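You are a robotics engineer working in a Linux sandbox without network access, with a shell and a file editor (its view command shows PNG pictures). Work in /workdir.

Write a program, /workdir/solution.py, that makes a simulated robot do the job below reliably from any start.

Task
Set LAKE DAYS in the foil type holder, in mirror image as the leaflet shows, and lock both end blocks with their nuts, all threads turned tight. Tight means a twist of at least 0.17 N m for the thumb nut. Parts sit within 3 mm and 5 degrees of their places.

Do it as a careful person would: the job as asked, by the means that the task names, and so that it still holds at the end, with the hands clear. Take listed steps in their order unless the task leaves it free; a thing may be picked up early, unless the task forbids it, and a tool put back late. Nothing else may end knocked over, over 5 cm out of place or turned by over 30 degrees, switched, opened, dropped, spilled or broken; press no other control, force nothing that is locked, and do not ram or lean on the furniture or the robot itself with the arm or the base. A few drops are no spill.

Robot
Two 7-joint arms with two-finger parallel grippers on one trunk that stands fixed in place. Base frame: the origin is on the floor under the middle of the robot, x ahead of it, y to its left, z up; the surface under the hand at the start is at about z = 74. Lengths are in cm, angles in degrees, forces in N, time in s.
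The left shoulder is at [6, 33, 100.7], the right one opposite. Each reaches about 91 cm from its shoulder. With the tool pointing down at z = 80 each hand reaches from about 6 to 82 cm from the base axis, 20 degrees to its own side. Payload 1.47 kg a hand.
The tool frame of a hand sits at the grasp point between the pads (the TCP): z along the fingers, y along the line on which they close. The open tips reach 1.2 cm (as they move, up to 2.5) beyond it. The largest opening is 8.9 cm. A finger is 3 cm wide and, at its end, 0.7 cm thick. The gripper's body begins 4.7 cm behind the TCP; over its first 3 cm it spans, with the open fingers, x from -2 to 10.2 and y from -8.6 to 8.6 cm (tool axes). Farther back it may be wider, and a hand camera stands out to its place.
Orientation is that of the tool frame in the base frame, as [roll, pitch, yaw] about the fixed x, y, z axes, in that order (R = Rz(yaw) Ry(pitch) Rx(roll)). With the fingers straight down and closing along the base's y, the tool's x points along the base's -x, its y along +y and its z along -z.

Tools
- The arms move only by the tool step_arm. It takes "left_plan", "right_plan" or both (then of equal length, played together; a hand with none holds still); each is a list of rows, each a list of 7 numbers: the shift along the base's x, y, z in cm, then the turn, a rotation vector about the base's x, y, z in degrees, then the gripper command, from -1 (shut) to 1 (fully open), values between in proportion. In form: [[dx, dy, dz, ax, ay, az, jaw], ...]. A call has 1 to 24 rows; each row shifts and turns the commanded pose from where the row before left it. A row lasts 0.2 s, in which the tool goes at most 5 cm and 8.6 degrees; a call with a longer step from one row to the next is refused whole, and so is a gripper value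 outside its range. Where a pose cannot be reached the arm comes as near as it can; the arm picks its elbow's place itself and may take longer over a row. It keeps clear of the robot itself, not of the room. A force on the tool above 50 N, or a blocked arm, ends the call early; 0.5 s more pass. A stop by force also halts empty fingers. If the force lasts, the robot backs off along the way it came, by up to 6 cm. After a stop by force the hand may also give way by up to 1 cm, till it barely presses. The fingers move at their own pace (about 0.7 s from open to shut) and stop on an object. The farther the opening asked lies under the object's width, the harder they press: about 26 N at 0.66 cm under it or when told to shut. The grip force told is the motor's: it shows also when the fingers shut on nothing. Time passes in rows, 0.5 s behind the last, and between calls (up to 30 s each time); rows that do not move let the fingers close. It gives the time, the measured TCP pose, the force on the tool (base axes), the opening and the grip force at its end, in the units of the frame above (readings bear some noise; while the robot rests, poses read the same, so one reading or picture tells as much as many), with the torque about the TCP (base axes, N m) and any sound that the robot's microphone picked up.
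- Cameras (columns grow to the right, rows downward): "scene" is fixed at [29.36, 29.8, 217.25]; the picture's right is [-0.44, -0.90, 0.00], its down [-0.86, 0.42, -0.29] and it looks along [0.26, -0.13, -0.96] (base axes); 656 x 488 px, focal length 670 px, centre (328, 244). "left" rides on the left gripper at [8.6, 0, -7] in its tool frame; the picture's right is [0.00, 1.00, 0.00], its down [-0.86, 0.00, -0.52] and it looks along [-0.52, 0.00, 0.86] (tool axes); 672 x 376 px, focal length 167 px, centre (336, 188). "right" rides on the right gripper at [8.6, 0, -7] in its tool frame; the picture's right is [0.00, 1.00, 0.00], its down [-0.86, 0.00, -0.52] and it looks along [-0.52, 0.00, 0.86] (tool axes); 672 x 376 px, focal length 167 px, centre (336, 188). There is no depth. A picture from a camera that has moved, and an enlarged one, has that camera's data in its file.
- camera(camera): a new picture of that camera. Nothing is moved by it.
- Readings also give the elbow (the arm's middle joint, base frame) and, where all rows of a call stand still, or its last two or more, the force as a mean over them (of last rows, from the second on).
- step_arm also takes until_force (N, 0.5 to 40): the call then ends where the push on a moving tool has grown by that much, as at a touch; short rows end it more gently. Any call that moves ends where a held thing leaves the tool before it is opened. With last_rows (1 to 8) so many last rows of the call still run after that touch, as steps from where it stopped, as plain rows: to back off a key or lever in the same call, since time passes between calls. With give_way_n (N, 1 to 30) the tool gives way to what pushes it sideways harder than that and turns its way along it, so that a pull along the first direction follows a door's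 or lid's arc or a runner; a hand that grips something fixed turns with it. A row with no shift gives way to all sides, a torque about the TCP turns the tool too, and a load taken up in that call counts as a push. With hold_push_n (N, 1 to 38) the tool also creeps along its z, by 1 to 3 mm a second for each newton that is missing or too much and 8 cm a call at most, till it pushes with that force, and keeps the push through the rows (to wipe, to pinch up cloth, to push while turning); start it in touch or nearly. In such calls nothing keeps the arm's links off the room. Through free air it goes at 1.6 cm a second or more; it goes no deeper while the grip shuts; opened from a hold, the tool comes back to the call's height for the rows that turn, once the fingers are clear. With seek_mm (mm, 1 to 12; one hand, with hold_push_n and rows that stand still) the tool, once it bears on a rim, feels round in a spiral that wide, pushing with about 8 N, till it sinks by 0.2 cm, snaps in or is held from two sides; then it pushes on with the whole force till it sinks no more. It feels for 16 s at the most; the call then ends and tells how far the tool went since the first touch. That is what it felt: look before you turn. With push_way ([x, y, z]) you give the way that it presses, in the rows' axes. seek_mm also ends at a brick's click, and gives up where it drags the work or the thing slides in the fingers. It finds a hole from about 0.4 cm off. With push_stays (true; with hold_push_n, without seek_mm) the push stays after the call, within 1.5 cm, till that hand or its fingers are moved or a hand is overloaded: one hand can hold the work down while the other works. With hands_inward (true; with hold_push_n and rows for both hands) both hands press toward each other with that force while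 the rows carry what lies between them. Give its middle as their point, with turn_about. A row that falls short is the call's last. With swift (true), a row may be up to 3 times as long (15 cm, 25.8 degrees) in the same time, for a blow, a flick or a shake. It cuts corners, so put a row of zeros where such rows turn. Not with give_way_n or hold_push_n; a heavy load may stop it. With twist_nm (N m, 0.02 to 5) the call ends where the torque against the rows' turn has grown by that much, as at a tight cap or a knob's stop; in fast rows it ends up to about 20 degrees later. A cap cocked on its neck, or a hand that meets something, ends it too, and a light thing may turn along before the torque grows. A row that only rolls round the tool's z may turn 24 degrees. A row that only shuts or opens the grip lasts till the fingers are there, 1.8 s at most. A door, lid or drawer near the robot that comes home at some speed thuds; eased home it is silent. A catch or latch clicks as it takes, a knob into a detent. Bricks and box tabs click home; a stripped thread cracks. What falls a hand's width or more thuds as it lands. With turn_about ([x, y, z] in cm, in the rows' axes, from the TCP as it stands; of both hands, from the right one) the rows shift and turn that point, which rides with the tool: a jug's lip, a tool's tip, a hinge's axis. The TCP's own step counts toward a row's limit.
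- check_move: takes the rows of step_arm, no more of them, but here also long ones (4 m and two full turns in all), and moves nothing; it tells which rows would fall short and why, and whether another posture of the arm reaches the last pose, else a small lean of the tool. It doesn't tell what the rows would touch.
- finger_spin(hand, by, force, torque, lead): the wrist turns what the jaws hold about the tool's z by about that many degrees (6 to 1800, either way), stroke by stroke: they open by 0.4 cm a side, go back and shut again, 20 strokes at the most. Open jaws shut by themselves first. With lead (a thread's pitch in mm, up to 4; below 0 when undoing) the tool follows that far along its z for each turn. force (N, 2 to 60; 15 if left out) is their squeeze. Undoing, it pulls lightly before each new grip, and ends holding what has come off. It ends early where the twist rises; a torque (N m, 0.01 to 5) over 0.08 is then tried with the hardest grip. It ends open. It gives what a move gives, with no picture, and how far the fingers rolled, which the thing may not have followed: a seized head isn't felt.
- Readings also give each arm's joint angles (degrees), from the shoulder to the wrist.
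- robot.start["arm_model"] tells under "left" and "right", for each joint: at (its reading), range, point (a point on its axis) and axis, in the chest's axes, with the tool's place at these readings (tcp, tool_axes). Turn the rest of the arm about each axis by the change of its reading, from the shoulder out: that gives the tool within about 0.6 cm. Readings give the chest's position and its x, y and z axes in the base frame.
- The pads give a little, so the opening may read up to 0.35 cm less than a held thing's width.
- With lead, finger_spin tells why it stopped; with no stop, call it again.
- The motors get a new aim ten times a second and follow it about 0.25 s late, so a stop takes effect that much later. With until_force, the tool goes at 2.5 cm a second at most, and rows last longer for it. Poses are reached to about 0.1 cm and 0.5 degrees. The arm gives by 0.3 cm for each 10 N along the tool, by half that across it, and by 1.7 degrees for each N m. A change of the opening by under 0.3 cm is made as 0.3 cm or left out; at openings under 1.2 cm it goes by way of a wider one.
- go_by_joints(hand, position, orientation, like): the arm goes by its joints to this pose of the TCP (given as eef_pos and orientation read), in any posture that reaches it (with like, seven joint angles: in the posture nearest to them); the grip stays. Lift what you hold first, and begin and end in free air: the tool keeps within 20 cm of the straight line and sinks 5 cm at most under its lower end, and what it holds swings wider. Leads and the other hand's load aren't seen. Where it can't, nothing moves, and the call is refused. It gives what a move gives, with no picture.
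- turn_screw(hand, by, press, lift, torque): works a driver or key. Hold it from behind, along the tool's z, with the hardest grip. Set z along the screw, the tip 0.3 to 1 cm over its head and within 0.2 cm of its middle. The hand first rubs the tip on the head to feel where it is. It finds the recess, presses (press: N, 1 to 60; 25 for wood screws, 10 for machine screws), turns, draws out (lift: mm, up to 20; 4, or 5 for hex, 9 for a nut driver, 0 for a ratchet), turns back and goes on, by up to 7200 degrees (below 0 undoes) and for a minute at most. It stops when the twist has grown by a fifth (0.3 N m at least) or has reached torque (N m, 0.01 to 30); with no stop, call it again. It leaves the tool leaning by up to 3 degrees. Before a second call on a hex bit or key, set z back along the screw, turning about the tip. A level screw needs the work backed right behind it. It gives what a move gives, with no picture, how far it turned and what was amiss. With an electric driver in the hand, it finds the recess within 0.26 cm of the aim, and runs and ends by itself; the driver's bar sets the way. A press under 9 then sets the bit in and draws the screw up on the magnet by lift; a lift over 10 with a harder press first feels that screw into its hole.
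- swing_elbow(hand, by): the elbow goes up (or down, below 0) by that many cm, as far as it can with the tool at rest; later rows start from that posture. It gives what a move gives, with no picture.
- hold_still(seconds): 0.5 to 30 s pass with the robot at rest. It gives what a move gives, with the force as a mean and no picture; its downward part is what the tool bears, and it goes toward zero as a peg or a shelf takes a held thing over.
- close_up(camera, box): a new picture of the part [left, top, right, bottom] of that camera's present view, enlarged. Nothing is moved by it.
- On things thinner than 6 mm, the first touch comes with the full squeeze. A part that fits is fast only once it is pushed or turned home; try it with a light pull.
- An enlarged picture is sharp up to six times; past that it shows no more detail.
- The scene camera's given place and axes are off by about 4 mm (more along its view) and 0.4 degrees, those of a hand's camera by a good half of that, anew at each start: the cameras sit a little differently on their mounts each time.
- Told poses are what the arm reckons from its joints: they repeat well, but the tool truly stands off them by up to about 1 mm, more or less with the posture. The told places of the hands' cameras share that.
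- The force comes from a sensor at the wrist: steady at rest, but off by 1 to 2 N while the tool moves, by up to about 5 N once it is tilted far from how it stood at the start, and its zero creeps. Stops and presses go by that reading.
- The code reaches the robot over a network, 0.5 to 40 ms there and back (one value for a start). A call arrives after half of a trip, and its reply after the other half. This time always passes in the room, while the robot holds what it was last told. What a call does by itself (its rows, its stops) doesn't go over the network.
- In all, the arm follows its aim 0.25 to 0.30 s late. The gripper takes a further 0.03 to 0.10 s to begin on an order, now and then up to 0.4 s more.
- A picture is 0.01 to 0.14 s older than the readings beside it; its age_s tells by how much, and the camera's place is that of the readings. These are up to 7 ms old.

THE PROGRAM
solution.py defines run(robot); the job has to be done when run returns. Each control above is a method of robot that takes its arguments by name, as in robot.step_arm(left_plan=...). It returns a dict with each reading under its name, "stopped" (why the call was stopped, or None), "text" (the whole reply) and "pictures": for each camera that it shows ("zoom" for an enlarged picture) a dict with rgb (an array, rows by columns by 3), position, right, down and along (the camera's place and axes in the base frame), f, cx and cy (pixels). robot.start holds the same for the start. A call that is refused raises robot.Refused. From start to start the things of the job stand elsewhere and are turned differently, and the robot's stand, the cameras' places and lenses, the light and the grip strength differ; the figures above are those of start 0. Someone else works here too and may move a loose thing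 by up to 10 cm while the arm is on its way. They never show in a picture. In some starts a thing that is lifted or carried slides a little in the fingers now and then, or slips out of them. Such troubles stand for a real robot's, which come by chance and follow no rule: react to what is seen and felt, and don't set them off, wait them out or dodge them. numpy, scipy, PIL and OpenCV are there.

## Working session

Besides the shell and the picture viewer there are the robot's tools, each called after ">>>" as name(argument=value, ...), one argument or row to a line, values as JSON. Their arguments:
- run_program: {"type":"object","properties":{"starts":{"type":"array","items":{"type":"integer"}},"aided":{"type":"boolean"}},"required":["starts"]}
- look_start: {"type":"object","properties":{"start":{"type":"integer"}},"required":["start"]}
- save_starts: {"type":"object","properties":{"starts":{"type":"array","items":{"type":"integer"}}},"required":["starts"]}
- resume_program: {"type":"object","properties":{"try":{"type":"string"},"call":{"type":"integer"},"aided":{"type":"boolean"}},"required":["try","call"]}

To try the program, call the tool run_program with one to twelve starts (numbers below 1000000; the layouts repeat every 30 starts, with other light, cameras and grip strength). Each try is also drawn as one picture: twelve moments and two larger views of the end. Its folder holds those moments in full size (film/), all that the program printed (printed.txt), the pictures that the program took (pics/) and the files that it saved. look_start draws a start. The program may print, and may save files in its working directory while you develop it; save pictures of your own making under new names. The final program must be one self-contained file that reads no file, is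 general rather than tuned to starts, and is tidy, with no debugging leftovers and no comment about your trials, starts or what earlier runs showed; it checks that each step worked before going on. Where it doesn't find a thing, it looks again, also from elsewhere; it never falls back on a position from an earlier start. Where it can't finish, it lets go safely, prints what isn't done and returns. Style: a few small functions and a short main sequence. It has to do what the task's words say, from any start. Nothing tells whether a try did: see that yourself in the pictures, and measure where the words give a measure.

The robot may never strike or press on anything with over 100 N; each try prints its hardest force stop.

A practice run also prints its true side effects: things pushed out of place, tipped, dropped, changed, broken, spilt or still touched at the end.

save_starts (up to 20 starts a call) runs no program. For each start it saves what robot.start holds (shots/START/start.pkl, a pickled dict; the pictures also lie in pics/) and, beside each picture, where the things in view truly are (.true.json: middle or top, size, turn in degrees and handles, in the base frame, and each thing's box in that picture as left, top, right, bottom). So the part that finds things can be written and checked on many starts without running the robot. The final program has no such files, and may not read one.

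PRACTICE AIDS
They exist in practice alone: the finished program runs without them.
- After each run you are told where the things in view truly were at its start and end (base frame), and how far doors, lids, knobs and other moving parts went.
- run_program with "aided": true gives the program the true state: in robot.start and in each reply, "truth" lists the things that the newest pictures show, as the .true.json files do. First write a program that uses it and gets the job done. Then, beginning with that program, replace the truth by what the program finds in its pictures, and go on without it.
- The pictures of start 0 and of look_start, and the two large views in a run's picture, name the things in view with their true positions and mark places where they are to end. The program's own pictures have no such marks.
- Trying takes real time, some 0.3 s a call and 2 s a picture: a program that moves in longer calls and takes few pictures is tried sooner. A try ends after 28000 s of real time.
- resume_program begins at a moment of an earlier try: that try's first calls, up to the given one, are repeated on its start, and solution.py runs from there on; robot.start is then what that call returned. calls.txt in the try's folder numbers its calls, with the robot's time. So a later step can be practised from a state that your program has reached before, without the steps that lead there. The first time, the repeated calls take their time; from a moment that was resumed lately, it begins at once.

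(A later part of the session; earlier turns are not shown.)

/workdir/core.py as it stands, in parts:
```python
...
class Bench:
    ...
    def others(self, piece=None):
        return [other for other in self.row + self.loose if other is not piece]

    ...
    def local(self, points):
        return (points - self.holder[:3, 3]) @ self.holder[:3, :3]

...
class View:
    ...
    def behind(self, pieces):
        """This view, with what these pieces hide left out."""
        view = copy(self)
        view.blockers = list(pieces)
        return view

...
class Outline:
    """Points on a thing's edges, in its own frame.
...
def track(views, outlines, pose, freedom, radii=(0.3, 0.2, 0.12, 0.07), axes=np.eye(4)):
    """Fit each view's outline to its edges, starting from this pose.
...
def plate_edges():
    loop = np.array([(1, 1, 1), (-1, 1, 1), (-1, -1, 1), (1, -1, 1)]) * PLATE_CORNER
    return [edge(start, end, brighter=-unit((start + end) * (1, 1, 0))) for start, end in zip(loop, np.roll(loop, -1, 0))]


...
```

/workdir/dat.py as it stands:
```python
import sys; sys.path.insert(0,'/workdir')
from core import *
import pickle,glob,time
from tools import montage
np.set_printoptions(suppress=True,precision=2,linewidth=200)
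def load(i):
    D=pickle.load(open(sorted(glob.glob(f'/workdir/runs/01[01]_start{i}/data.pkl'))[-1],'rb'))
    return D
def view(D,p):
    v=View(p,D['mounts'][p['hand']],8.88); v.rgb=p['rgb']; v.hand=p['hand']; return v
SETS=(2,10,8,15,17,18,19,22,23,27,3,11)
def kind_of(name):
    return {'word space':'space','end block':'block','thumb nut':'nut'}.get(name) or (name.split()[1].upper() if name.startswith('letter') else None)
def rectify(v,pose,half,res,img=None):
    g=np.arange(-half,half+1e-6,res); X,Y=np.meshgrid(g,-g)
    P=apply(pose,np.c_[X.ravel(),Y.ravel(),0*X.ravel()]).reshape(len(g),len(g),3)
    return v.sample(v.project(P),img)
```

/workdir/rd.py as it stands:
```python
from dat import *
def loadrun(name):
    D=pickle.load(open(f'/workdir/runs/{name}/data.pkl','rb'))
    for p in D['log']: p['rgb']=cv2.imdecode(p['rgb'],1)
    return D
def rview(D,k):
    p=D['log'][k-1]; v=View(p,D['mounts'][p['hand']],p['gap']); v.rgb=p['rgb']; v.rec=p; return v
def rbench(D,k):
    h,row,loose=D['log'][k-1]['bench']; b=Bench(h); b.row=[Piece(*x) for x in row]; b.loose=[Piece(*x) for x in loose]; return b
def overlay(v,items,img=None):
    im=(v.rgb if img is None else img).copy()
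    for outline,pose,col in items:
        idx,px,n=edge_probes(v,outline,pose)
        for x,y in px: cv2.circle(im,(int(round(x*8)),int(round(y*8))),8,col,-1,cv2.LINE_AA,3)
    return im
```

>>> run_program(
  starts=[11,17,33,31,34,36,39,43,44,49,53,54],
)

```text
start 11: the program ran to its end; ended at 1616 s after 742 calls; force stops 0; side effects: none; picture: runs/018_start11/film.png
truly, at the start (base frame, cm): letter l type middle [51.8, 28.1, 75.2], turned -87.0 degrees; letter a type middle [51.4, 10.8, 75.1], turned -7.0 degrees; letter k type middle [58.3, 38.3, 76.4], turned 103.0 degrees; letter e type middle [64.7, -42.8, 76.4], turned -24.0 degrees; word space middle [75.2, -22.3, 76.2], turned 104.0 degrees; letter d type middle [71.2, 44.1, 75.1], turned 174.0 degrees; letter a type middle [58.5, 20.7, 76.8], turned -180.0 degrees; letter y type middle [68.3, -31.0, 76.8], turned 20.0 degrees; letter s type middle [69.2, -36.1, 76.8], turned 66.0 degrees; end block middle [77.5, -33.4, 76.5], turned -90.0 degrees; end block middle [77.5, 32.6, 76.5], turned -90.0 degrees; thumb nut middle [54.5, -5.7, 75.8], turned 172.0 degrees; thumb nut middle [73.2, 30.9, 75.8], turned -6.0 degrees; letter n type middle [60.8, 26.0, 76.8], turned -90.0 degrees; letter f type middle [67.2, 20.2, 76.8], turned -90.0 degrees; type holder middle [70.2, -1.5, 77.0], turned -90.0 degrees
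truly, at the end (base frame, cm): letter l type middle [65.0, -9.6, 78.0], turned -90.0 degrees; letter a type middle [65.0, -7.7, 78.0], turned -90.0 degrees; letter k type middle [65.0, -5.5, 78.0], turned -90.0 degrees; letter e type middle [65.0, -3.6, 78.0], turned -90.0 degrees; word space middle [65.0, -2.2, 77.8], turned -90.0 degrees; letter d type middle [65.0, -0.5, 78.0], turned -90.0 degrees; letter a type middle [65.0, 1.7, 78.0], turned -90.0 degrees; letter y type middle [64.9, 4.2, 78.0], turned -90.0 degrees; letter s type middle [65.0, 6.3, 78.0], turned -90.0 degrees; end block middle [65.0, -12.9, 77.3], turned -90.0 degrees; end block middle [65.0, 9.9, 77.3], turned 90.0 degrees; thumb nut middle [65.0, -14.0, 78.4], turned 142.0 degrees; thumb nut middle [65.0, 10.9, 78.4], turned -26.0 degrees; letter r type middle [60.8, -34.8, 76.8], turned -90.0 degrees; letter n type middle [60.8, 26.0, 76.8], turned -90.0 degrees
Trying again: an end block is not in the fingers as it should be.
Trying again: a piece in the holder is out of its place.
Trying again: the type D is not where it was.
Trying again: the left hand was stopped on its way: stopped in row 4 (left hand): the held thing left the tool; the commanded pose is now the measured one.
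205s an end block is not in the fingers as it should be; 715s a piece in the holder is out of its place; 834s the type D is not where it was; 1127s the left hand was stopped on its way: stopped in row 4 (left hand): the held thing left the tool; the commanded pose is now the measured one
set 13 sim 1616 real 3568 pics 327

start 17: the program ran to its end; ended at 1993 s after 1069 calls; force stops 0; side effects: none; picture: runs/018_start17/film.png
truly, at the start (base frame, cm): letter l type middle [77.2, 34.5, 76.4], turned 104.0 degrees; letter a type middle [55.5, -8.8, 76.4], turned -68.0 degrees; letter k type middle [63.0, 28.0, 76.8], turned -52.0 degrees; letter e type middle [83.1, -41.9, 76.4], turned 57.0 degrees; word space middle [52.4, -31.0, 74.6], turned 4.0 degrees; letter d type middle [57.4, 5.2, 76.4], turned -29.0 degrees; letter a type middle [59.1, 34.9, 76.4], turned 125.0 degrees; letter y type middle [73.4, -45.7, 76.4], turned 177.0 degrees; letter s type middle [50.5, -16.7, 75.2], turned -95.0 degrees; end block middle [77.5, -38.4, 76.5], turned -90.0 degrees; end block middle [77.5, 27.6, 76.5], turned -90.0 degrees; thumb nut middle [80.3, -24.0, 75.8], turned -105.0 degrees; thumb nut middle [54.2, 23.8, 75.8], turned 48.0 degrees; letter n type middle [60.8, 21.0, 76.8], turned -90.0 degrees; type holder middle [70.2, -6.5, 77.0], turned -90.0 degrees; letter f type middle [67.2, 15.2, 76.8], turned -90.0 degrees
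truly, at the end (base frame, cm): letter l type middle [65.0, -14.6, 78.0], turned -90.0 degrees; letter a type middle [65.0, -12.7, 78.0], turned -90.0 degrees; letter k type middle [64.9, -10.5, 78.0], turned -90.0 degrees; letter e type middle [65.0, -8.6, 78.0], turned -90.0 degrees; word space middle [65.0, -7.1, 77.8], turned 90.0 degrees; letter d type middle [65.0, -5.4, 78.0], turned -90.0 degrees; letter a type middle [65.0, -3.2, 78.0], turned -90.0 degrees; letter y type middle [65.0, -0.9, 78.0], turned -90.0 degrees; letter s type middle [65.0, 1.2, 78.0], turned -90.0 degrees; end block middle [65.0, -17.9, 77.3], turned -90.0 degrees; end block middle [65.0, 4.8, 77.3], turned 90.0 degrees; thumb nut middle [65.0, -18.9, 78.4], turned -170.0 degrees; thumb nut middle [65.0, 6.0, 78.4], turned 15.0 degrees; letter r type middle [60.8, -39.8, 76.8], turned -90.0 degrees
Trying again: a piece in the holder is out of its place.
Trying again: the right hand was stopped on its way: stopped in row 4 (right hand): the held thing left the tool; the commanded pose is now the measured one.
Trying again: the type E is not in the fingers as it should be.
Trying again: a piece in the holder is out of its place.
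Trying again: the type D is not in the fingers as it should be.
Trying again: the left hand was stopped on its way: stopped in row 7 (left hand): the held thing left the tool; the commanded pose is now the measured one.
Trying again: the type D is not where it was.
Trying again: the left hand was stopped on its way: stopped in row 16 (left hand): the held thing left the tool; the commanded pose is now the measured one.
492s a piece in the holder is out of its place; 692s the right hand was stopped on its way: stopped in row 4 (right hand): the held thing left the tool; the commanded pose is now the measured one; 771s the type E is not in the fingers as it should be; 1036s a piece in the holder is out of its place; 1094s the type D is not in the fingers as it should be; 1169s the left hand was stopped on its way: stopped in row 7 (left hand): the held thing left the tool; the commanded pose is now the measured one; 1430s the type D is not where it was; 1668s the left hand was stopped on its way: stopped in row 16 (left hand): the held thing left the tool; the commanded pose is now the measured one
set 13 sim 1993 real 3839 pics 475

start 33: the program ran to its end; ended at 1153 s after 545 calls; force stops 0; side effects: none; picture: runs/018_start33/film.png
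truly, at the start (base frame, cm): letter l type middle [78.0, 29.1, 76.4], turned -30.0 degrees; letter a type middle [46.5, -35.1, 75.1], turned 47.0 degrees; letter k type middle [72.9, 39.7, 75.2], turned -179.0 degrees; letter e type middle [49.5, -16.1, 76.4], turned 88.0 degrees; word space middle [60.9, -31.0, 76.6], turned -17.0 degrees; letter d type middle [50.9, 4.0, 76.4], turned -115.0 degrees; letter a type middle [57.8, 32.6, 76.4], turned 0.0 degrees; letter y type middle [55.0, -46.5, 76.4], turned -114.0 degrees; letter s type middle [68.2, -27.2, 76.4], turned -37.0 degrees; end block middle [72.5, -38.4, 76.5], turned -90.0 degrees; end block middle [72.5, 27.6, 76.5], turned -90.0 degrees; thumb nut middle [63.2, -48.9, 75.8], turned 21.0 degrees; thumb nut middle [47.8, 16.5, 74.6], turned 16.0 degrees; type holder middle [65.2, -6.5, 77.0], turned -90.0 degrees
truly, at the end (base frame, cm): letter l type middle [60.0, -14.6, 78.0], turned -90.0 degrees; letter a type middle [60.0, -12.7, 78.0], turned -90.0 degrees; letter k type middle [60.0, -10.5, 78.0], turned -90.0 degrees; letter e type middle [60.0, -8.6, 78.0], turned -90.0 degrees; word space middle [60.0, -7.2, 77.8], turned 90.0 degrees; letter d type middle [60.0, -5.4, 78.0], turned -90.0 degrees; letter a type middle [60.0, -3.2, 78.0], turned -90.0 degrees; letter y type middle [60.0, -0.9, 78.0], turned -90.0 degrees; letter s type middle [60.0, 1.2, 78.0], turned -90.0 degrees; end block middle [60.0, -17.9, 77.3], turned -90.0 degrees; end block middle [60.0, 4.8, 77.3], turned 90.0 degrees; thumb nut middle [60.0, -19.0, 78.4], turned 22.0 degrees; thumb nut middle [60.0, 5.9, 78.4], turned 92.0 degrees; letter r type middle [55.8, -39.8, 76.8], turned -90.0 degrees; letter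 n type middle [55.8, 21.0, 76.8], turned -90.0 degrees
Trying again: the left hand was stopped on its way: the arm fell short.
459s the left hand was stopped on its way: the arm fell short
set 13 sim 1153 real 2590 pics 234

start 31: the program ran to its end; ended at 1237 s after 576 calls; force stops 0; side effects: none; picture: runs/018_start31/film.png
truly, at the start (base frame, cm): letter l type middle [70.4, 43.4, 76.4], turned -110.0 degrees; letter a type middle [52.2, -9.6, 75.2], turned -38.0 degrees; letter k type middle [75.9, 30.0, 76.4], turned 135.0 degrees; letter e type middle [55.0, -22.2, 76.4], turned 60.0 degrees; word space middle [80.7, -33.4, 76.2], turned -65.0 degrees; letter d type middle [82.6, 38.0, 76.4], turned -66.0 degrees; letter a type middle [55.0, 43.1, 76.4], turned 170.0 degrees; letter y type middle [51.5, -0.4, 75.2], turned 156.0 degrees; letter s type middle [65.2, -37.6, 76.4], turned 1.0 degrees; end block middle [77.5, -28.4, 76.5], turned -90.0 degrees; end block middle [77.5, 37.6, 76.5], turned -90.0 degrees; thumb nut middle [58.4, 5.2, 75.8], turned -10.0 degrees; thumb nut middle [59.9, 44.0, 75.8], turned -112.0 degrees; letter n type middle [60.8, 31.0, 76.8], turned -90.0 degrees; type holder middle [70.1, 3.5, 77.0], turned -90.0 degrees; letter f type middle [67.2, 25.2, 76.8], turned -90.0 degrees
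truly, at the end (base frame, cm): letter l type middle [65.0, -4.6, 78.0], turned -90.0 degrees; letter a type middle [65.0, -2.6, 78.0], turned -90.0 degrees; letter k type middle [65.0, -0.5, 78.0], turned -90.0 degrees; letter e type middle [65.0, 1.4, 78.0], turned -90.0 degrees; word space middle [65.0, 2.9, 77.8], turned -90.0 degrees; letter d type middle [65.0, 4.6, 78.0], turned -90.0 degrees; letter a type middle [65.0, 6.8, 78.0], turned -90.0 degrees; letter y type middle [65.0, 9.1, 78.0], turned -90.0 degrees; letter s type middle [65.0, 11.2, 78.0], turned -90.0 degrees; end block middle [65.0, -7.9, 77.3], turned -90.0 degrees; end block middle [65.0, 14.9, 77.3], turned 90.0 degrees; thumb nut middle [65.0, -8.9, 78.4], turned -40.0 degrees; thumb nut middle [65.0, 16.0, 78.4], turned -139.0 degrees; letter n type middle [60.8, 31.0, 76.8], turned -90.0 degrees; letter r type middle [60.8, -29.8, 76.8], turned -90.0 degrees
Trying again: the type D is not in the fingers as it should be.
Trying again: the left hand was stopped on its way: stopped in row 4 (left hand): the held thing left the tool; the commanded pose is now the measured one.
642s the type D is not in the fingers as it should be; 744s the left hand was stopped on its way: stopped in row 4 (left hand): the held thing left the tool; the commanded pose is now the measured one
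set 13 sim 1236 real 2745 pics 241

start 34: the program ran to its end; ended at 1023 s after 518 calls; force stops 0; side effects: none; picture: runs/018_start34/film.png
truly, at the start (base frame, cm): letter l type middle [68.1, 27.3, 76.4], turned -105.0 degrees; letter a type middle [46.9, -19.0, 75.2], turned -32.0 degrees; letter k type middle [76.0, 40.0, 76.4], turned 5.0 degrees; letter e type middle [53.5, -17.4, 76.4], turned 68.0 degrees; word space middle [54.5, -24.8, 76.6], turned -9.0 degrees; letter d type middle [77.1, 34.5, 76.4], turned 31.0 degrees; letter a type middle [63.9, 26.4, 76.8], turned 32.0 degrees; letter y type middle [46.8, -26.9, 75.2], turned -87.0 degrees; letter s type middle [75.5, -40.3, 76.4], turned -167.0 degrees; end block middle [72.5, -33.4, 76.5], turned -90.0 degrees; end block middle [72.5, 32.6, 76.5], turned -90.0 degrees; thumb nut middle [66.6, -43.7, 75.8], turned -124.0 degrees; thumb nut middle [77.0, 18.0, 75.8], turned -16.0 degrees; letter r type middle [55.8, -34.8, 76.8], turned -90.0 degrees; type holder middle [65.2, -1.5, 77.0], turned -90.0 degrees
truly, at the end (base frame, cm): letter l type middle [60.0, -9.6, 78.0], turned -90.0 degrees; letter a type middle [60.0, -7.6, 78.0], turned -90.0 degrees; letter k type middle [60.0, -5.5, 78.0], turned -90.0 degrees; letter e type middle [60.0, -3.6, 78.0], turned -90.0 degrees; word space middle [60.0, -2.1, 77.8], turned 90.0 degrees; letter d type middle [60.0, -0.4, 78.0], turned -90.0 degrees; letter a type middle [60.0, 1.8, 78.0], turned -90.0 degrees; letter y type middle [60.0, 4.1, 78.0], turned -90.0 degrees; letter s type middle [60.0, 6.3, 78.0], turned -90.0 degrees; end block middle [60.0, -12.9, 77.3], turned -90.0 degrees; end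 block middle [59.9, 9.8, 77.3], turned 91.0 degrees; thumb nut middle [60.0, -13.9, 78.4], turned -99.0 degrees; thumb nut middle [60.0, 11.0, 78.4], turned -31.0 degrees; letter r type middle [55.8, -34.8, 76.8], turned -90.0 degrees; letter n type middle [55.8, 26.0, 76.8], turned -90.0 degrees
Trying again: the right hand was stopped on its way: stopped in row 7 (right hand): the held thing left the tool; the commanded pose is now the measured one.
Trying again: the right hand was stopped on its way: stopped in row 8 (right hand): the held thing left the tool; the commanded pose is now the measured one.
172s the right hand was stopped on its way: stopped in row 7 (right hand): the held thing left the tool; the commanded pose is now the measured one; 701s the right hand was stopped on its way: stopped in row 8 (right hand): the held thing left the tool; the commanded pose is now the measured one
set 13 sim 1023 real 2423 pics 234

start 36: the program ran to its end; ended at 942 s after 442 calls; force stops 0; side effects: none; picture: runs/018_start36/film.png
truly, at the start (base frame, cm): letter l type middle [68.6, 45.4, 76.4], turned -91.0 degrees; letter a type middle [61.8, -35.9, 76.4], turned 149.0 degrees; letter k type middle [52.3, 43.2, 76.4], turned 12.0 degrees; letter e type middle [76.5, -26.9, 76.4], turned 39.0 degrees; word space middle [72.5, -35.8, 76.2], turned -35.0 degrees; letter d type middle [46.4, 32.1, 75.2], turned 94.0 degrees; letter a type middle [69.9, 26.5, 76.4], turned 10.0 degrees; letter y type middle [46.2, -25.2, 75.2], turned 147.0 degrees; letter s type middle [68.2, -27.9, 76.4], turned 159.0 degrees; end block middle [72.5, -28.4, 76.5], turned -90.0 degrees; end block middle [72.5, 37.6, 76.5], turned -90.0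 degrees; thumb nut middle [43.9, 6.0, 74.6], turned 126.0 degrees; thumb nut middle [59.0, 44.0, 75.8], turned -120.0 degrees; letter n type middle [55.8, 31.0, 76.8], turned -90.0 degrees; letter f type middle [62.2, 25.2, 76.8], turned -90.0 degrees; letter r type middle [55.8, -29.8, 76.8], turned -90.0 degrees
truly, at the end (base frame, cm): letter l type middle [60.0, -4.5, 78.0], turned -90.0 degrees; letter a type middle [60.0, -2.6, 78.0], turned -90.0 degrees; letter k type middle [60.0, -0.5, 78.0], turned -90.0 degrees; letter e type middle [60.0, 1.4, 78.0], turned -90.0 degrees; word space middle [59.9, 2.9, 77.8], turned 90.0 degrees; letter d type middle [60.0, 4.6, 78.0], turned -90.0 degrees; letter a type middle [60.0, 6.8, 78.0], turned -90.0 degrees; letter y type middle [60.0, 9.1, 78.0], turned -90.0 degrees; letter s type middle [60.0, 11.4, 78.0], turned -90.0 degrees; end block middle [60.0, -7.9, 77.3], turned -91.0 degrees; end block middle [60.0, 14.8, 77.3], turned 90.0 degrees; thumb nut middle [60.0, -8.9, 78.4], turned 95.0 degrees; thumb nut middle [60.0, 16.0, 78.4], turned -140.0 degrees; letter n type middle [55.8, 31.0, 76.8], turned -90.0 degrees; letter r type middle [55.8, -29.8, 76.8], turned -90.0 degrees; letter f type middle [62.2, 25.2, 76.8], turned -90.0 degrees
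Trying again: the right hand was stopped on its way: stopped in row 4 (right hand): the held thing left the tool; the commanded pose is now the measured one.
394s the right hand was stopped on its way: stopped in row 4 (right hand): the held thing left the tool; the commanded pose is now the measured one
set 13 sim 942 real 2187 pics 194

start 39: the program ran to its end; ended at 1496 s after 762 calls; force stops 0; side effects: none; picture: runs/018_start39/film.png
truly, at the start (base frame, cm): letter l type middle [77.0, 3.3, 76.4], turned 81.0 degrees; letter a type middle [46.7, -24.3, 75.2], turned -6.0 degrees; letter k type middle [50.4, 3.2, 76.4], turned -109.0 degrees; letter e type middle [57.9, -27.1, 76.8], turned -143.0 degrees; word space middle [76.3, -14.7, 76.2], turned 43.0 degrees; letter d type middle [46.3, 20.1, 75.1], turned 125.0 degrees; letter a type middle [61.1, 37.7, 76.4], turned 159.0 degrees; letter y type middle [68.4, -23.5, 76.4], turned 140.0 degrees; letter s type middle [49.6, -30.2, 76.4], turned -87.0 degrees; end block middle [72.5, -33.4, 76.5], turned -90.0 degrees; end block middle [72.5, 32.6, 76.5], turned -90.0 degrees; thumb nut middle [61.9, -43.6, 75.8], turned -46.0 degrees; thumb nut middle [76.1, 23.3, 75.8], turned -155.0 degrees; letter n type middle [55.8, 26.0, 76.8], turned -90.0 degrees; letter f type middle [62.2, 20.2, 76.8], turned -90.0 degrees; type holder middle [65.2, -1.5, 77.0], turned -90.0 degrees
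truly, at the end (base frame, cm): letter l type middle [60.0, -9.5, 78.0], turned -90.0 degrees; letter a type middle [60.0, -7.6, 78.0], turned -90.0 degrees; letter k type middle [60.0, -5.4, 78.0], turned -90.0 degrees; letter e type middle [60.0, -3.5, 78.0], turned -90.0 degrees; word space middle [60.0, -2.0, 77.8], turned 90.0 degrees; letter d type middle [60.0, -0.3, 78.0], turned -90.0 degrees; letter a type middle [60.0, 1.9, 78.0], turned -90.0 degrees; letter y type middle [60.0, 4.2, 78.0], turned -90.0 degrees; letter s type middle [60.0, 6.3, 78.0], turned -90.0 degrees; end block middle [60.0, -12.9, 77.3], turned -90.0 degrees; end block middle [60.0, 9.9, 77.3], turned 90.0 degrees; thumb nut middle [60.0, -13.9, 78.4], turned -48.0 degrees; thumb nut middle [60.0, 11.0, 78.4], turned -175.0 degrees; letter r type middle [55.8, -34.8, 76.8], turned -90.0 degrees; letter n type middle [55.8, 26.0, 76.8], turned -90.0 degrees
Trying again: the type L is not where it was.
Trying again: the right hand was stopped on its way: stopped in row 4 (right hand): the held thing left the tool; the commanded pose is now the measured one.
Trying again: the type L is not in the fingers as it should be.
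Trying again: the left hand was stopped on its way: stopped in row 8 (left hand): the held thing left the tool; the commanded pose is now the measured one.
Trying again: a piece in the holder is out of its place.
Trying again: the type D is not in the fingers as it should be.
363s the type L is not where it was; 472s the right hand was stopped on its way: stopped in row 4 (right hand): the held thing left the tool; the commanded pose is now the measured one; 529s the type L is not in the fingers as it should be; 627s the left hand was stopped on its way: stopped in row 8 (left hand): the held thing left the tool; the commanded pose is now the measured one; 850s a piece in the holder is out of its place; 1094s the type D is not in the fingers as it should be
set 13 sim 1496 real 3033 pics 347

start 43: the program ran to its end; ended at 1037 s after 472 calls; force stops 0; side effects: none; picture: runs/018_start43/film.png
truly, at the start (base frame, cm): letter l type middle [64.7, 44.8, 76.4], turned -135.0 degrees; letter a type middle [78.2, -16.4, 76.4], turned 94.0 degrees; letter k type middle [75.8, 43.8, 76.4], turned 36.0 degrees; letter e type middle [70.1, -35.9, 76.4], turned -32.0 degrees; word space middle [71.3, -21.6, 76.2], turned -128.0 degrees; letter d type middle [51.5, 42.5, 76.4], turned 30.0 degrees; letter a type middle [57.1, 43.3, 76.4], turned 64.0 degrees; letter y type middle [63.7, -22.8, 76.8], turned -113.0 degrees; letter s type middle [46.4, -6.8, 74.9], turned -180.0 degrees; end block middle [72.5, -28.4, 76.5], turned -90.0 degrees; end block middle [72.5, 37.6, 76.5], turned -90.0 degrees; thumb nut middle [76.9, -3.0, 75.8], turned -174.0 degrees; thumb nut middle [70.3, 45.6, 75.8], turned -122.0 degrees; letter n type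 middle [55.8, 31.0, 76.8], turned -90.0 degrees; letter f type middle [62.2, 25.2, 76.8], turned -90.0 degrees; letter r type middle [55.8, -29.8, 76.8], turned -90.0 degrees
truly, at the end (base frame, cm): letter l type middle [60.0, -4.6, 78.0], turned -90.0 degrees; letter a type middle [60.0, -2.7, 78.0], turned -90.0 degrees; letter k type middle [60.0, -0.5, 78.0], turned -90.0 degrees; letter e type middle [60.0, 1.4, 78.0], turned -90.0 degrees; word space middle [60.0, 2.8, 77.8], turned -90.0 degrees; letter d type middle [60.0, 4.5, 78.0], turned -90.0 degrees; letter a type middle [60.0, 6.7, 78.0], turned -90.0 degrees; letter y type middle [60.0, 9.0, 78.0], turned -90.0 degrees; letter s type middle [60.0, 11.3, 78.0], turned -90.0 degrees; end block middle [60.0, -7.9, 77.3], turned -90.0 degrees; end block middle [60.0, 14.9, 77.3], turned 90.0 degrees; thumb nut middle [60.0, -9.0, 78.4], turned -11.0 degrees; thumb nut middle [60.0, 15.9, 78.4], turned -138.0 degrees; letter n type middle [55.8, 31.0, 76.8], turned -90.0 degrees; letter r type middle [55.8, -29.8, 76.8], turned -90.0 degrees; letter f type middle [62.2, 25.2, 76.8], turned -90.0 degrees

set 13 sim 1036 real 2384 pics 192

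start 44: the program ran to its end; ended at 1026 s after 479 calls; force stops 0; side effects: none; picture: runs/018_start44/film.png
truly, at the start (base frame, cm): letter l type middle [70.2, 20.8, 76.4], turned 10.0 degrees; letter a type middle [57.7, -19.7, 76.8], turned 150.0 degrees; letter k type middle [59.1, 49.4, 75.0], turned 102.0 degrees; letter e type middle [52.7, -12.4, 76.4], turned 86.0 degrees; word space middle [45.9, 0.7, 75.0], turned 47.0 degrees; letter d type middle [62.1, 33.1, 76.8], turned 89.0 degrees; letter a type middle [72.6, 31.9, 76.4], turned -161.0 degrees; letter y type middle [69.2, -15.3, 76.4], turned 124.0 degrees; letter s type middle [60.3, -30.7, 76.8], turned -89.0 degrees; end block middle [72.5, -28.4, 76.5], turned -90.0 degrees; end block middle [72.5, 37.6, 76.5], turned -90.0 degrees; thumb nut middle [78.1, 7.4, 75.8], turned -152.0 degrees; thumb nut middle [68.0, 32.2, 75.8], turned -70.0 degrees; letter n type middle [55.8, 31.0, 76.8], turned -90.0 degrees; letter f type middle [62.2, 25.2, 76.8], turned -90.0 degrees; type holder middle [65.1, 3.5, 77.0], turned -90.0 degrees
truly, at the end (base frame, cm): letter l type middle [60.0, -4.6, 78.0], turned -90.0 degrees; letter a type middle [60.0, -2.7, 78.0], turned -90.0 degrees; letter k type middle [60.0, -0.5, 78.0], turned -90.0 degrees; letter e type middle [60.0, 1.4, 78.0], turned -90.0 degrees; word space middle [60.0, 2.9, 77.8], turned -90.0 degrees; letter d type middle [60.0, 4.5, 78.0], turned -90.0 degrees; letter a type middle [59.9, 6.7, 78.0], turned -90.0 degrees; letter y type middle [60.0, 9.1, 78.0], turned -90.0 degrees; letter s type middle [60.0, 11.2, 78.0], turned -90.0 degrees; end block middle [60.1, -7.9, 77.3], turned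 -90.0 degrees; end block middle [60.0, 14.9, 77.3], turned 90.0 degrees; thumb nut middle [60.0, -8.9, 78.4], turned 127.0 degrees; thumb nut middle [60.0, 16.0, 78.4], turned -89.0 degrees; letter n type middle [55.8, 31.0, 76.8], turned -90.0 degrees; letter r type middle [55.8, -29.8, 76.8], turned -90.0 degrees; letter f type middle [62.2, 25.2, 76.8], turned -90.0 degrees
Trying again: a thumb nut is not where it was.
196s a thumb nut is not where it was
set 13 sim 1026 real 2220 pics 210

start 49: the program ran to its end; ended at 1160 s after 549 calls; force stops 0; side effects: none; picture: runs/018_start49/film.png
truly, at the start (base frame, cm): letter l type middle [59.5, 23.6, 76.8], turned -166.0 degrees; letter a type middle [47.5, -13.1, 75.2], turned 5.0 degrees; letter k type middle [71.2, 25.9, 76.4], turned -139.0 degrees; letter e type middle [56.0, -42.2, 76.4], turned 93.0 degrees; word space middle [47.2, -35.5, 75.0], turned 177.0 degrees; letter d type middle [60.8, 40.4, 76.4], turned 2.0 degrees; letter a type middle [46.4, 25.2, 75.2], turned 55.0 degrees; letter y type middle [53.3, -15.5, 76.4], turned 168.0 degrees; letter s type middle [59.4, -20.9, 76.8], turned 57.0 degrees; end block middle [72.5, -33.4, 76.5], turned -90.0 degrees; end block middle [72.5, 32.6, 76.5], turned -90.0 degrees; thumb nut middle [76.9, -41.5, 75.8], turned -66.0 degrees; thumb nut middle [67.5, 39.2, 75.8], turned 88.0 degrees; letter r type middle [55.8, -34.8, 76.8], turned -90.0 degrees; type holder middle [65.2, -1.5, 77.0], turned -90.0 degrees; blue job board middle [75.5, -1.5, 75.0], turned -90.0 degrees
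truly, at the end (base frame, cm): letter l type middle [60.0, -9.6, 78.0], turned -90.0 degrees; letter a type middle [60.0, -7.6, 78.0], turned -90.0 degrees; letter k type middle [60.0, -5.5, 78.0], turned -90.0 degrees; letter e type middle [60.0, -3.5, 78.0], turned -89.0 degrees; word space middle [60.0, -2.1, 77.8], turned 91.0 degrees; letter d type middle [60.0, -0.4, 78.0], turned -89.0 degrees; letter a type middle [60.0, 1.8, 78.0], turned -89.0 degrees; letter y type middle [60.0, 4.1, 78.0], turned -89.0 degrees; letter s type middle [60.0, 6.3, 78.0], turned -90.0 degrees; end block middle [60.0, -12.9, 77.3], turned -90.0 degrees; end block middle [59.9, 9.8, 77.3], turned 90.0 degrees; thumb nut middle [60.0, -13.9, 78.4], turned -64.0 degrees; thumb nut middle [60.0, 11.0, 78.4], turned 71.0 degrees; letter r type middle [55.8, -34.8, 76.8], turned -90.0 degrees; letter n type middle [55.8, 26.0, 76.8], turned -90.0 degrees
truly, parts that move: pick-up locker 13 door turns from 0 (shut) to 100 (open) degrees: 0 at the start, 0 to 0 on the way, 0 at the end
Trying again: the type A is not where it was.
Trying again: the right hand was stopped on its way: stopped in row 6 (right hand): the held thing left the tool; the commanded pose is now the measured one.
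662s the type A is not where it was; 781s the right hand was stopped on its way: stopped in row 6 (right hand): the held thing left the tool; the commanded pose is now the measured one
set 13 sim 1160 real 2604 pics 239

start 53: the program ran to its end; ended at 1042 s after 520 calls; force stops 0; side effects: none; picture: runs/018_start53/film.png
truly, at the start (base frame, cm): letter l type middle [73.5, 20.3, 76.4], turned 130.0 degrees; letter a type middle [71.5, -23.4, 76.4], turned 116.0 degrees; letter k type middle [62.2, 40.5, 76.4], turned -76.0 degrees; letter e type middle [55.0, -22.9, 76.8], turned -81.0 degrees; word space middle [58.9, -26.7, 76.6], turned -118.0 degrees; letter d type middle [56.7, 18.3, 76.8], turned 144.0 degrees; letter a type middle [49.9, 19.9, 76.7], turned -68.0 degrees; letter y type middle [77.1, -21.7, 76.4], turned -16.0 degrees; letter s type middle [50.3, -10.1, 76.4], turned -72.0 degrees; end block middle [72.5, -33.4, 76.5], turned -90.0 degrees; end block middle [72.5, 32.6, 76.5], turned -90.0 degrees; thumb nut middle [77.2, 9.5, 75.8], turned 173.0 degrees; thumb nut middle [77.1, 14.9, 75.8], turned 96.0 degrees; letter r type middle [55.8, -34.8, 76.8], turned -90.0 degrees; letter n type middle [55.8, 26.0, 76.8], turned -90.0 degrees; letter f type middle [62.2, 20.2, 76.8], turned -90.0 degrees
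truly, at the end (base frame, cm): letter l type middle [60.0, -9.6, 78.0], turned -90.0 degrees; letter a type middle [60.0, -7.7, 78.0], turned -90.0 degrees; letter k type middle [60.0, -5.5, 78.0], turned -90.0 degrees; letter e type middle [60.0, -3.6, 78.0], turned -90.0 degrees; word space middle [60.0, -2.2, 77.8], turned -90.0 degrees; letter d type middle [60.0, -0.4, 78.0], turned -90.0 degrees; letter a type middle [60.0, 1.8, 78.0], turned -90.0 degrees; letter y type middle [60.0, 4.1, 78.0], turned -90.0 degrees; letter s type middle [60.0, 6.4, 78.0], turned -90.0 degrees; end block middle [60.0, -12.9, 77.3], turned -90.0 degrees; end block middle [60.0, 9.9, 77.3], turned 90.0 degrees; thumb nut middle [60.0, -13.9, 78.4], turned 111.0 degrees; thumb nut middle [60.0, 11.0, 78.4], turned 78.0 degrees; letter r type middle [55.8, -34.8, 76.8], turned -90.0 degrees; letter n type middle [55.8, 26.0, 76.8], turned -90.0 degrees
Trying again: a piece in the holder is out of its place.
477s a piece in the holder is out of its place
set 13 sim 1042 real 2372 pics 228

start 54: the program ran to its end; ended at 1096 s after 467 calls; force stops 0; side effects: none; picture: runs/018_start54/film.png
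truly, at the start (base frame, cm): letter l type middle [77.4, 29.3, 76.4], turned -120.0 degrees; letter a type middle [61.6, -41.8, 76.4], turned -132.0 degrees; letter k type middle [47.3, 35.0, 75.7], turned 64.0 degrees; letter e type middle [61.0, -36.6, 76.8], turned 45.0 degrees; word space middle [77.5, -32.8, 76.2], turned -16.0 degrees; letter d type middle [61.8, 24.9, 76.8], turned 174.0 degrees; letter a type middle [73.0, 16.8, 76.4], turned -119.0 degrees; letter y type middle [46.7, -29.1, 75.2], turned 126.0 degrees; letter s type middle [59.2, -28.5, 76.8], turned 149.0 degrees; end block middle [72.5, -33.4, 76.5], turned -90.0 degrees; end block middle [72.5, 32.6, 76.5], turned -90.0 degrees; thumb nut middle [75.9, -18.5, 75.8], turned 44.0 degrees; thumb nut middle [70.8, 24.8, 75.8], turned -147.0 degrees; letter r type middle [55.8, -34.8, 76.8], turned -90.0 degrees; type holder middle [65.2, -1.5, 77.0], turned -90.0 degrees
truly, at the end (base frame, cm): letter l type middle [60.0, -9.6, 78.0], turned -90.0 degrees; letter a type middle [60.0, -7.7, 78.0], turned -90.0 degrees; letter k type middle [60.0, -5.5, 78.0], turned -90.0 degrees; letter e type middle [60.0, -3.6, 78.0], turned -90.0 degrees; word space middle [60.0, -2.1, 77.8], turned 90.0 degrees; letter d type middle [60.0, -0.4, 78.0], turned -90.0 degrees; letter a type middle [60.0, 1.9, 78.0], turned -90.0 degrees; letter y type middle [60.0, 4.2, 78.0], turned -90.0 degrees; letter s type middle [60.0, 6.3, 78.0], turned -90.0 degrees; end block middle [60.0, -12.9, 77.3], turned -90.0 degrees; end block middle [60.0, 9.9, 77.3], turned 90.0 degrees; thumb nut middle [60.0, -13.9, 78.4], turned 29.0 degrees; thumb nut middle [60.0, 11.0, 78.4], turned -166.0 degrees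; letter r type middle [55.8, -34.8, 76.8], turned -90.0 degrees; letter n type middle [55.8, 26.0, 76.8], turned -90.0 degrees

set 13 sim 1096 real 2490 pics 186
```

View /workdir/runs/018_start11/film.png

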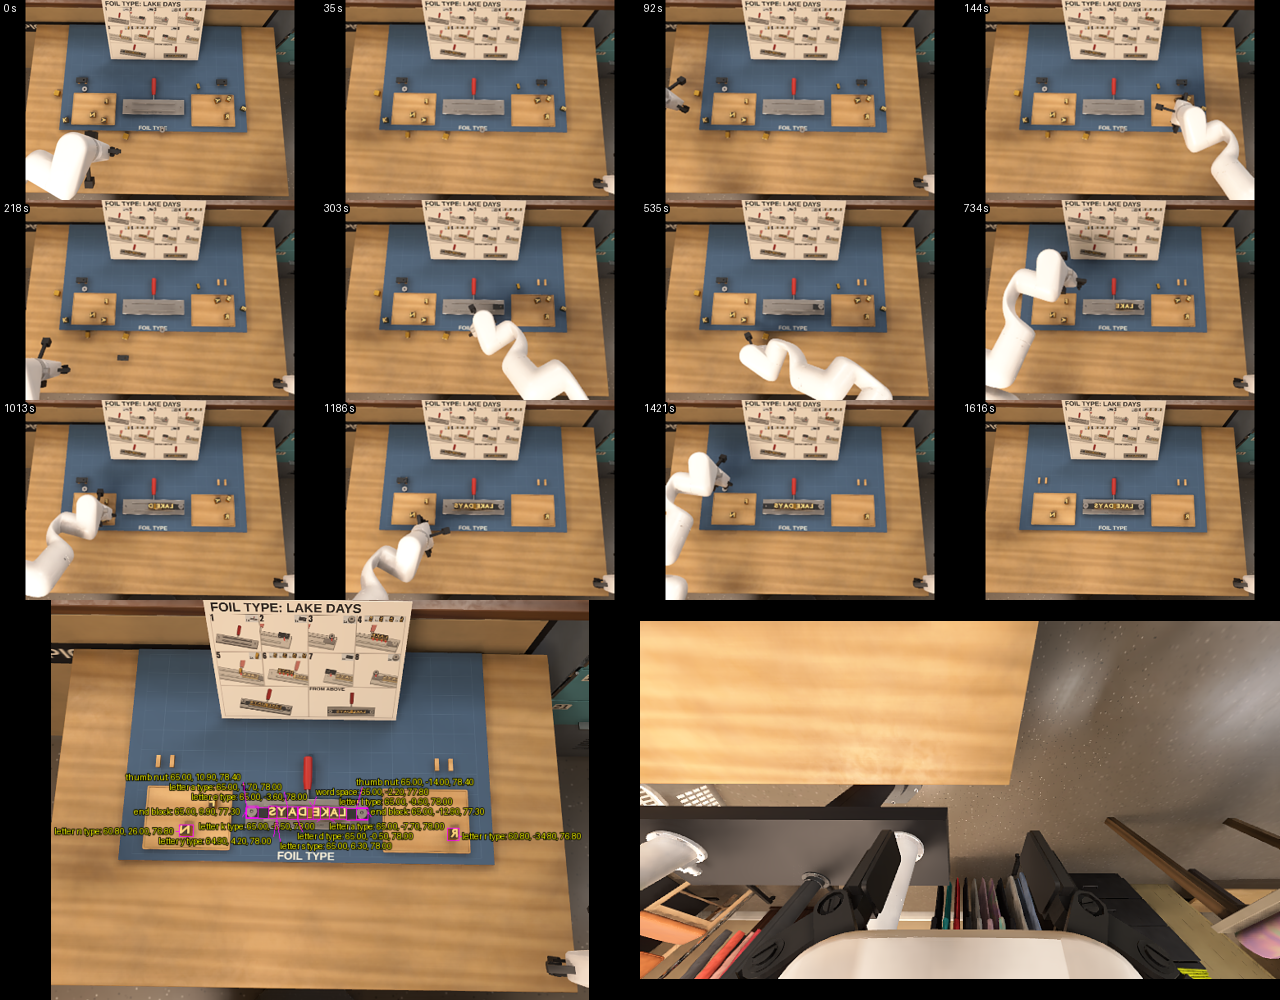

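```bash
cd /workdir; for r in runs/018_*; do echo -n "${r#runs/018_} "; grep " row " $r/log.txt | tail -1 | sed 's/.*row //; s/([01]\.[0-9]*)//g'; done
```

```text
start11 [ 0.1  -0.08 -0.14] block:-0.00 nut:-0.02 L:+0.04 A:+0.05 K:+0.04 E:+0.04 space:+0.04 D:+0.06 A:+0.03 Y:-0.11 S:-0.12 block:-0.02 nut:-0.17
start17 [ 0.09 -0.13 -0.15] block:-0.76 nut:-0.02 L:+0.04 A:+0.05 K:+0.04 E:+0.00 space:+0.01 D:+0.02 A:+0.03 Y:+0.00 S:+0.02 block:+0.01 nut:-0.10
start31 [ 0.06 -0.1  -0.14] block:+0.09 nut:-0.04 L:-0.03 A:-0.03 K:-0.05 E:-0.05 space:-0.06 D:-0.04 A:-0.04 Y:-0.06 S:-0.06 block:+0.01 nut:-0.22
start33 [ 0.09  0.   -0.15] block:+0.14 nut:+0.00 L:+0.08 A:+0.11 K:+0.11 E:+0.12 space:+0.11 D:+0.04 A:+0.04 Y:+0.01 S:+0.01 block:+0.04 nut:-0.10
start34 [ 0.11 -0.05 -0.22] block:+0.08 nut:-0.01 L:+0.03 A:+0.04 K:+0.03 E:+0.04 space:+0.03 D:+0.05 A:+0.05 Y:+0.03 S:-0.08 block:+0.03 nut:-0.17
start36 [ 0.09 -0.02 -0.1 ] block:-0.01 nut:-0.00 L:-0.02 A:+0.05 K:+0.05 E:+0.06 space:+0.07 D:+0.09 A:+0.10 Y:+0.08 S:-0.07 block:+0.10 nut:-0.06
start39 [ 0.1   0.05 -0.13] block:+0.09 nut:+0.00 L:-0.03 A:-0.01 K:-0.02 E:-0.02 space:-0.03 D:-0.06 A:-0.06 Y:-0.09 S:-0.09 block:+0.02 nut:-0.17
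start43 [ 0.07 -0.12 -0.12] block:+0.08 nut:-0.02 L:+0.04 A:+0.05 K:+0.03 E:+0.03 space:+0.03 D:+0.04 A:+0.04 Y:+0.02 S:-0.12 block:-0.04 nut:-0.19
start44 [ 0.06 -0.01 -0.16] block:+0.03 nut:-0.02 L:+0.01 A:+0.02 K:+0.02 E:+0.01 space:+0.02 D:+0.05 A:+0.04 Y:-0.03 S:-0.05 block:+0.02 nut:-0.13
start49 [ 0.14  0.01 -0.21] block:+0.15 nut:-0.01 L:+0.01 A:+0.01 K:-0.02 E:-0.07 space:-0.07 D:-0.05 A:-0.05 Y:-0.08 S:-0.16 block:+0.05 nut:-0.21
start53 [ 0.1   0.03 -0.13] block:+0.09 nut:-0.02 L:+0.04 A:+0.05 K:+0.04 E:+0.03 space:+0.04 D:+0.01 A:+0.02 Y:-0.01 S:-0.20 block:-0.03 nut:-0.19
start54 [ 0.03 -0.13 -0.13] block:+0.10 nut:+0.01 L:+0.08 A:+0.11 K:+0.11 E:+0.08 space:+0.05 D:+0.07 A:-0.01 Y:-0.03 S:-0.03 block:+0.01 nut:-0.08
```

```bash
cd /workdir && cat > tmp/t_row.py <<'EOF'
import sys,re; sys.path.insert(0,'/workdir')
from rd import *
def rows(name):
    return [int(re.search(r' p(\d+)\]',l).group(1)) for l in open(f'/workdir/runs/{name}/log.txt') if '] row ' in l]
if __name__=='__main__':
    ims=[]
    for name in ('018_start43','018_start49'):
        D=loadrun(name); k=rows(name)[-3]; b=rbench(D,k)
        V=[rview(D,j) for j in (k-2,k-1,k)]
        o=Outline(plate_edges(),0.5)
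        h=track([v.behind(b.others()) for v in V],[o]*3,b.holder,(0.3,0.3,0.3,0,0,0.5))
        print(b.local(V[0].eye),b.local(h[:3,3]),[round(v.f) for v in V])
        for v in (V[0],V[2]): ims.append(overlay(v,[(o,h,(255,0,0))]))
    m=np.vstack([np.hstack([cv2.resize(i,(672,376)) for i in ims[:2]]),np.hstack([cv2.resize(i,(672,376)) for i in ims[2:]])])
    print([i.shape for i in ims]); cv2.imwrite('tmp/m.png',m[...,::-1])
EOF
python3 tmp/t_row.py
```

```text
[-0.17  0.47 18.26] [-0.    0.05 -0.05] [469, 476, 480]
[-0.02  0.05 17.91] [ 0.02 -0.23 -0.09] [480, 474, 472]
[(376, 672, 3), (376, 672, 3), (376, 672, 3), (376, 672, 3)]
```

View /workdir/tmp/m.png

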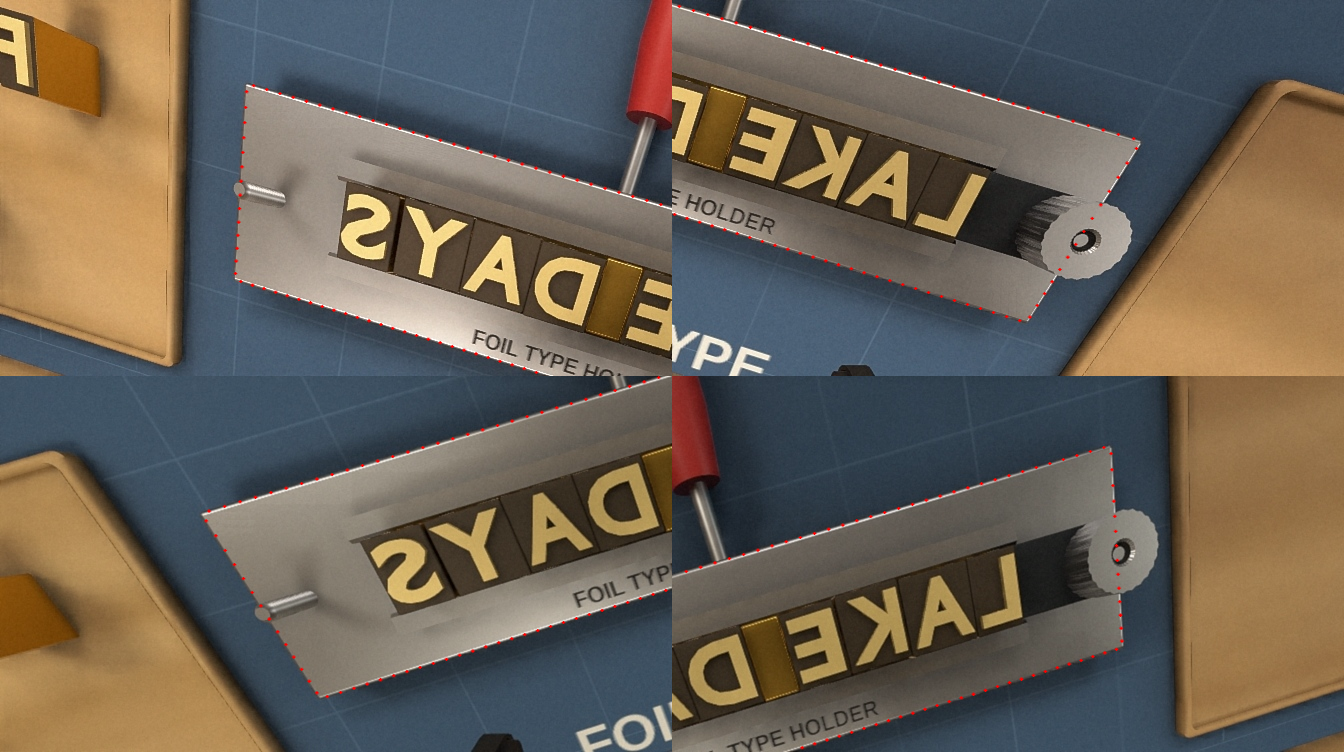

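```bash
cd /workdir && for r in 43 54 44; do echo "== $r"; grep -E " row |slide|MOVE.*True" runs/018_start$r/log.txt | sed 's/^\[[^]]*\] *//; s/([01]\.[0-9]*)//g' | awk '/^MOVE/{printf "%s %s | ",$2,$3; next} /^slide/{gsub(/\[[^]]*\]/,""); printf "%s ",$2; next} {print}' | sed 's/block:/b/; s/nut:/n/; s/space:/_/' ; done
```

```text
== 43
block right | row [ 0.    0.04 -0.04] b-0.01
nut left | row [-0.05  0.04 -0.07] b+0.08 n+0.12
L left | 0.3 0.1 0.02 row [ 0.02 -0.12 -0.05] b+0.08 n-0.00 L:-0.13
A right | 0.43 0.15 0.15 0.15 row [-0.01  0.06 -0.05] b+0.08 n+0.02 L:+0.10 A:+0.09
K left | 0.33 0.08 -0.03 row [ 0.01 -0.13 -0.06] b+0.08 n+0.04 L:+0.11 A:+0.12 K:+0.01
E right | 0.48 -0.29 0.13 0.13 row [-0.01  0.09 -0.06] b+0.08 n+0.04 L:+0.11 A:+0.12 K:+0.03 E:-0.00
space right | 0.53 -2.21 0.83 0.05 row [ 0.01  0.06 -0.04] b+0.08 n+0.02 L:+0.09 A:+0.12 K:+0.11 E:+0.11 _+0.13
D left | 0.35 -0.07 0.03 row [ 0.02 -0.11 -0.07] b+0.08 n+0.03 L:+0.10 A:+0.11 K:+0.11 E:+0.11 _+0.12 D:-0.04
A left | 0.4 -0.01 row [ 0.01 -0.12 -0.08] b+0.08 n+0.03 L:+0.10 A:+0.12 K:+0.11 E:+0.11 _+0.12 D:-0.04 A:-0.06
Y right | 0.41 0.08 0.07 0.08 row [ 0.01  0.08 -0.05] b+0.08 n+0.02 L:+0.10 A:+0.12 K:+0.11 E:+0.11 _+0.13 D:+0.15 A:+0.14 Y:+0.13
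S right | 0.41 0.02 row [-0.    0.05 -0.05] b+0.08 n+0.03 L:+0.10 A:+0.12 K:+0.12 E:+0.11 _+0.13 D:+0.15 A:+0.16 Y:+0.14 S:-0.00
block left | row [ 0.01 -0.11 -0.06] b+0.08 n+0.01 L:+0.08 A:+0.10 K:+0.10 E:+0.09 _+0.10 D:+0.13 A:+0.14 Y:+0.12 S:-0.01 block:-0.04
nut left | row [ 0.07 -0.12 -0.12] b+0.08 n-0.02 L:+0.04 A:+0.05 K:+0.03 E:+0.03 _+0.03 D:+0.04 A:+0.04 Y:+0.02 S:-0.12 block:-0.04 nut:-0.19
== 54
block right | row [0.12 0.07 0.03] b-0.01
nut right | row [ 0.11  0.03 -0.01] b+0.10 n+0.11
L left | 0.49 0.01 row [-0.01 -0.11 -0.06] b+0.10 n+0.01 L:+0.05
A right | 0.74 0.0 row [0.14 0.06 0.06] b+0.10 n+0.02 L:+0.08 A:+0.00
K left | 0.37 0.02 row [ 0.01 -0.09 -0.09] b+0.10 n+0.01 L:+0.07 A:+0.01 K:-0.05
E right | 0.11 0.09 0.04 0.05 row [0.11 0.07 0.04] b+0.10 n+0.03 L:+0.11 A:+0.15 K:+0.15 E:+0.13
space right | 0.43 -0.04 row [0.16 0.06 0.05] b+0.10 n+0.01 L:+0.10 A:+0.14 K:+0.14 E:+0.13 _+0.09
D left | 0.39 0.02 row [ 0.02 -0.08 -0.08] b+0.10 n-0.01 L:+0.06 A:+0.12 K:+0.12 E:+0.09 _+0.07 D:-0.12
A left | 0.38 0.09 0.09 -0.13 row [ 0.01 -0.09 -0.09] b+0.10 n+0.01 L:+0.09 A:+0.14 K:+0.14 E:+0.04 _+0.11 D:+0.11 A:+0.04
Y right | 0.41 -0.0 row [0.17 0.07 0.06] b+0.10 n+0.01 L:+0.10 A:+0.14 K:+0.14 E:+0.09 _+0.12 D:+0.12 A:+0.03 Y:+0.00
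S right | 0.45 -0.03 row [0.17 0.07 0.05] b+0.10 n+0.01 L:+0.10 A:+0.14 K:+0.15 E:+0.10 _+0.11 D:+0.12 A:+0.04 Y:+0.00 S:+0.02
block left | row [ 0.01 -0.1  -0.11] b+0.10 n+0.00 L:+0.09 A:+0.14 K:+0.14 E:+0.04 _+0.10 D:+0.12 A:+0.04 Y:+0.02 S:+0.04 block:+0.01
nut left | row [ 0.03 -0.13 -0.13] b+0.10 n+0.01 L:+0.08 A:+0.11 K:+0.11 E:+0.08 _+0.05 D:+0.07 A:-0.01 Y:-0.03 S:-0.03 block:+0.01 nut:-0.08
== 44
block right | row [ 0.08 -0.07 -0.03] b-0.06
nut left | row [-0.01  0.01 -0.15] b-0.05
nut left | row [ 0.04 -0.07 -0.12] b+0.03 n+0.10
L left | 0.62 0.06 0.05 0.05 row [-0.04  0.04 -0.07] b+0.03 n-0.01 L:+0.00
A right | 0.58 -0.01 row [ 0.08 -0.05 -0.03] b+0.03 n-0.01 L:-0.00 A:+0.04
K left | 0.31 0.06 -0.07 0.05 row [ 0.02  0.02 -0.06] b+0.03 n-0.01 L:+0.03 A:+0.05 K:-0.11
E left | 0.26 0.03 row [ 0.05  0.   -0.11] b+0.03 n-0.03 L:-0.01 A:+0.01 K:-0.12 E:-0.14
space left | 0.4 -0.03 row [-0.01  0.01 -0.07] b+0.03 n-0.02 L:+0.02 A:+0.05 K:-0.03 E:-0.02 _-0.00
D left | 0.39 0.05 -0.05 -0.05 row [ 0.   -0.   -0.06] b+0.03 n-0.02 L:+0.02 A:+0.04 K:-0.03 E:-0.02 _-0.00 D:-0.11
A left | 0.4 0.08 0.08 0.08 row [ 0.06  0.   -0.1 ] b+0.03 n-0.03 L:-0.00 A:+0.03 K:+0.02 E:+0.02 _+0.06 D:+0.07 A:+0.09
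Y right | 0.57 -0.01 row [ 0.07 -0.06 -0.03] b+0.03 n-0.01 L:+0.01 A:+0.07 K:+0.06 E:+0.06 _+0.11 D:+0.11 A:+0.11 Y:+0.04
S right | 0.26 0.0 row [ 0.1  -0.05 -0.03] b+0.03 n-0.01 L:+0.01 A:+0.07 K:+0.06 E:+0.06 _+0.09 D:+0.11 A:+0.11 Y:+0.04 S:+0.03
block left | row [ 0.01  0.03 -0.08] b+0.03 n-0.02 L:+0.02 A:+0.06 K:+0.05 E:+0.06 _+0.09 D:+0.10 A:+0.11 Y:+0.04 S:+0.03 block:+0.02
nut left | row [ 0.06 -0.01 -0.16] b+0.03 n-0.02 L:+0.01 A:+0.02 K:+0.02 E:+0.01 _+0.02 D:+0.05 A:+0.04 Y:-0.03 S:-0.05 block:+0.02 nut:-0.13
```

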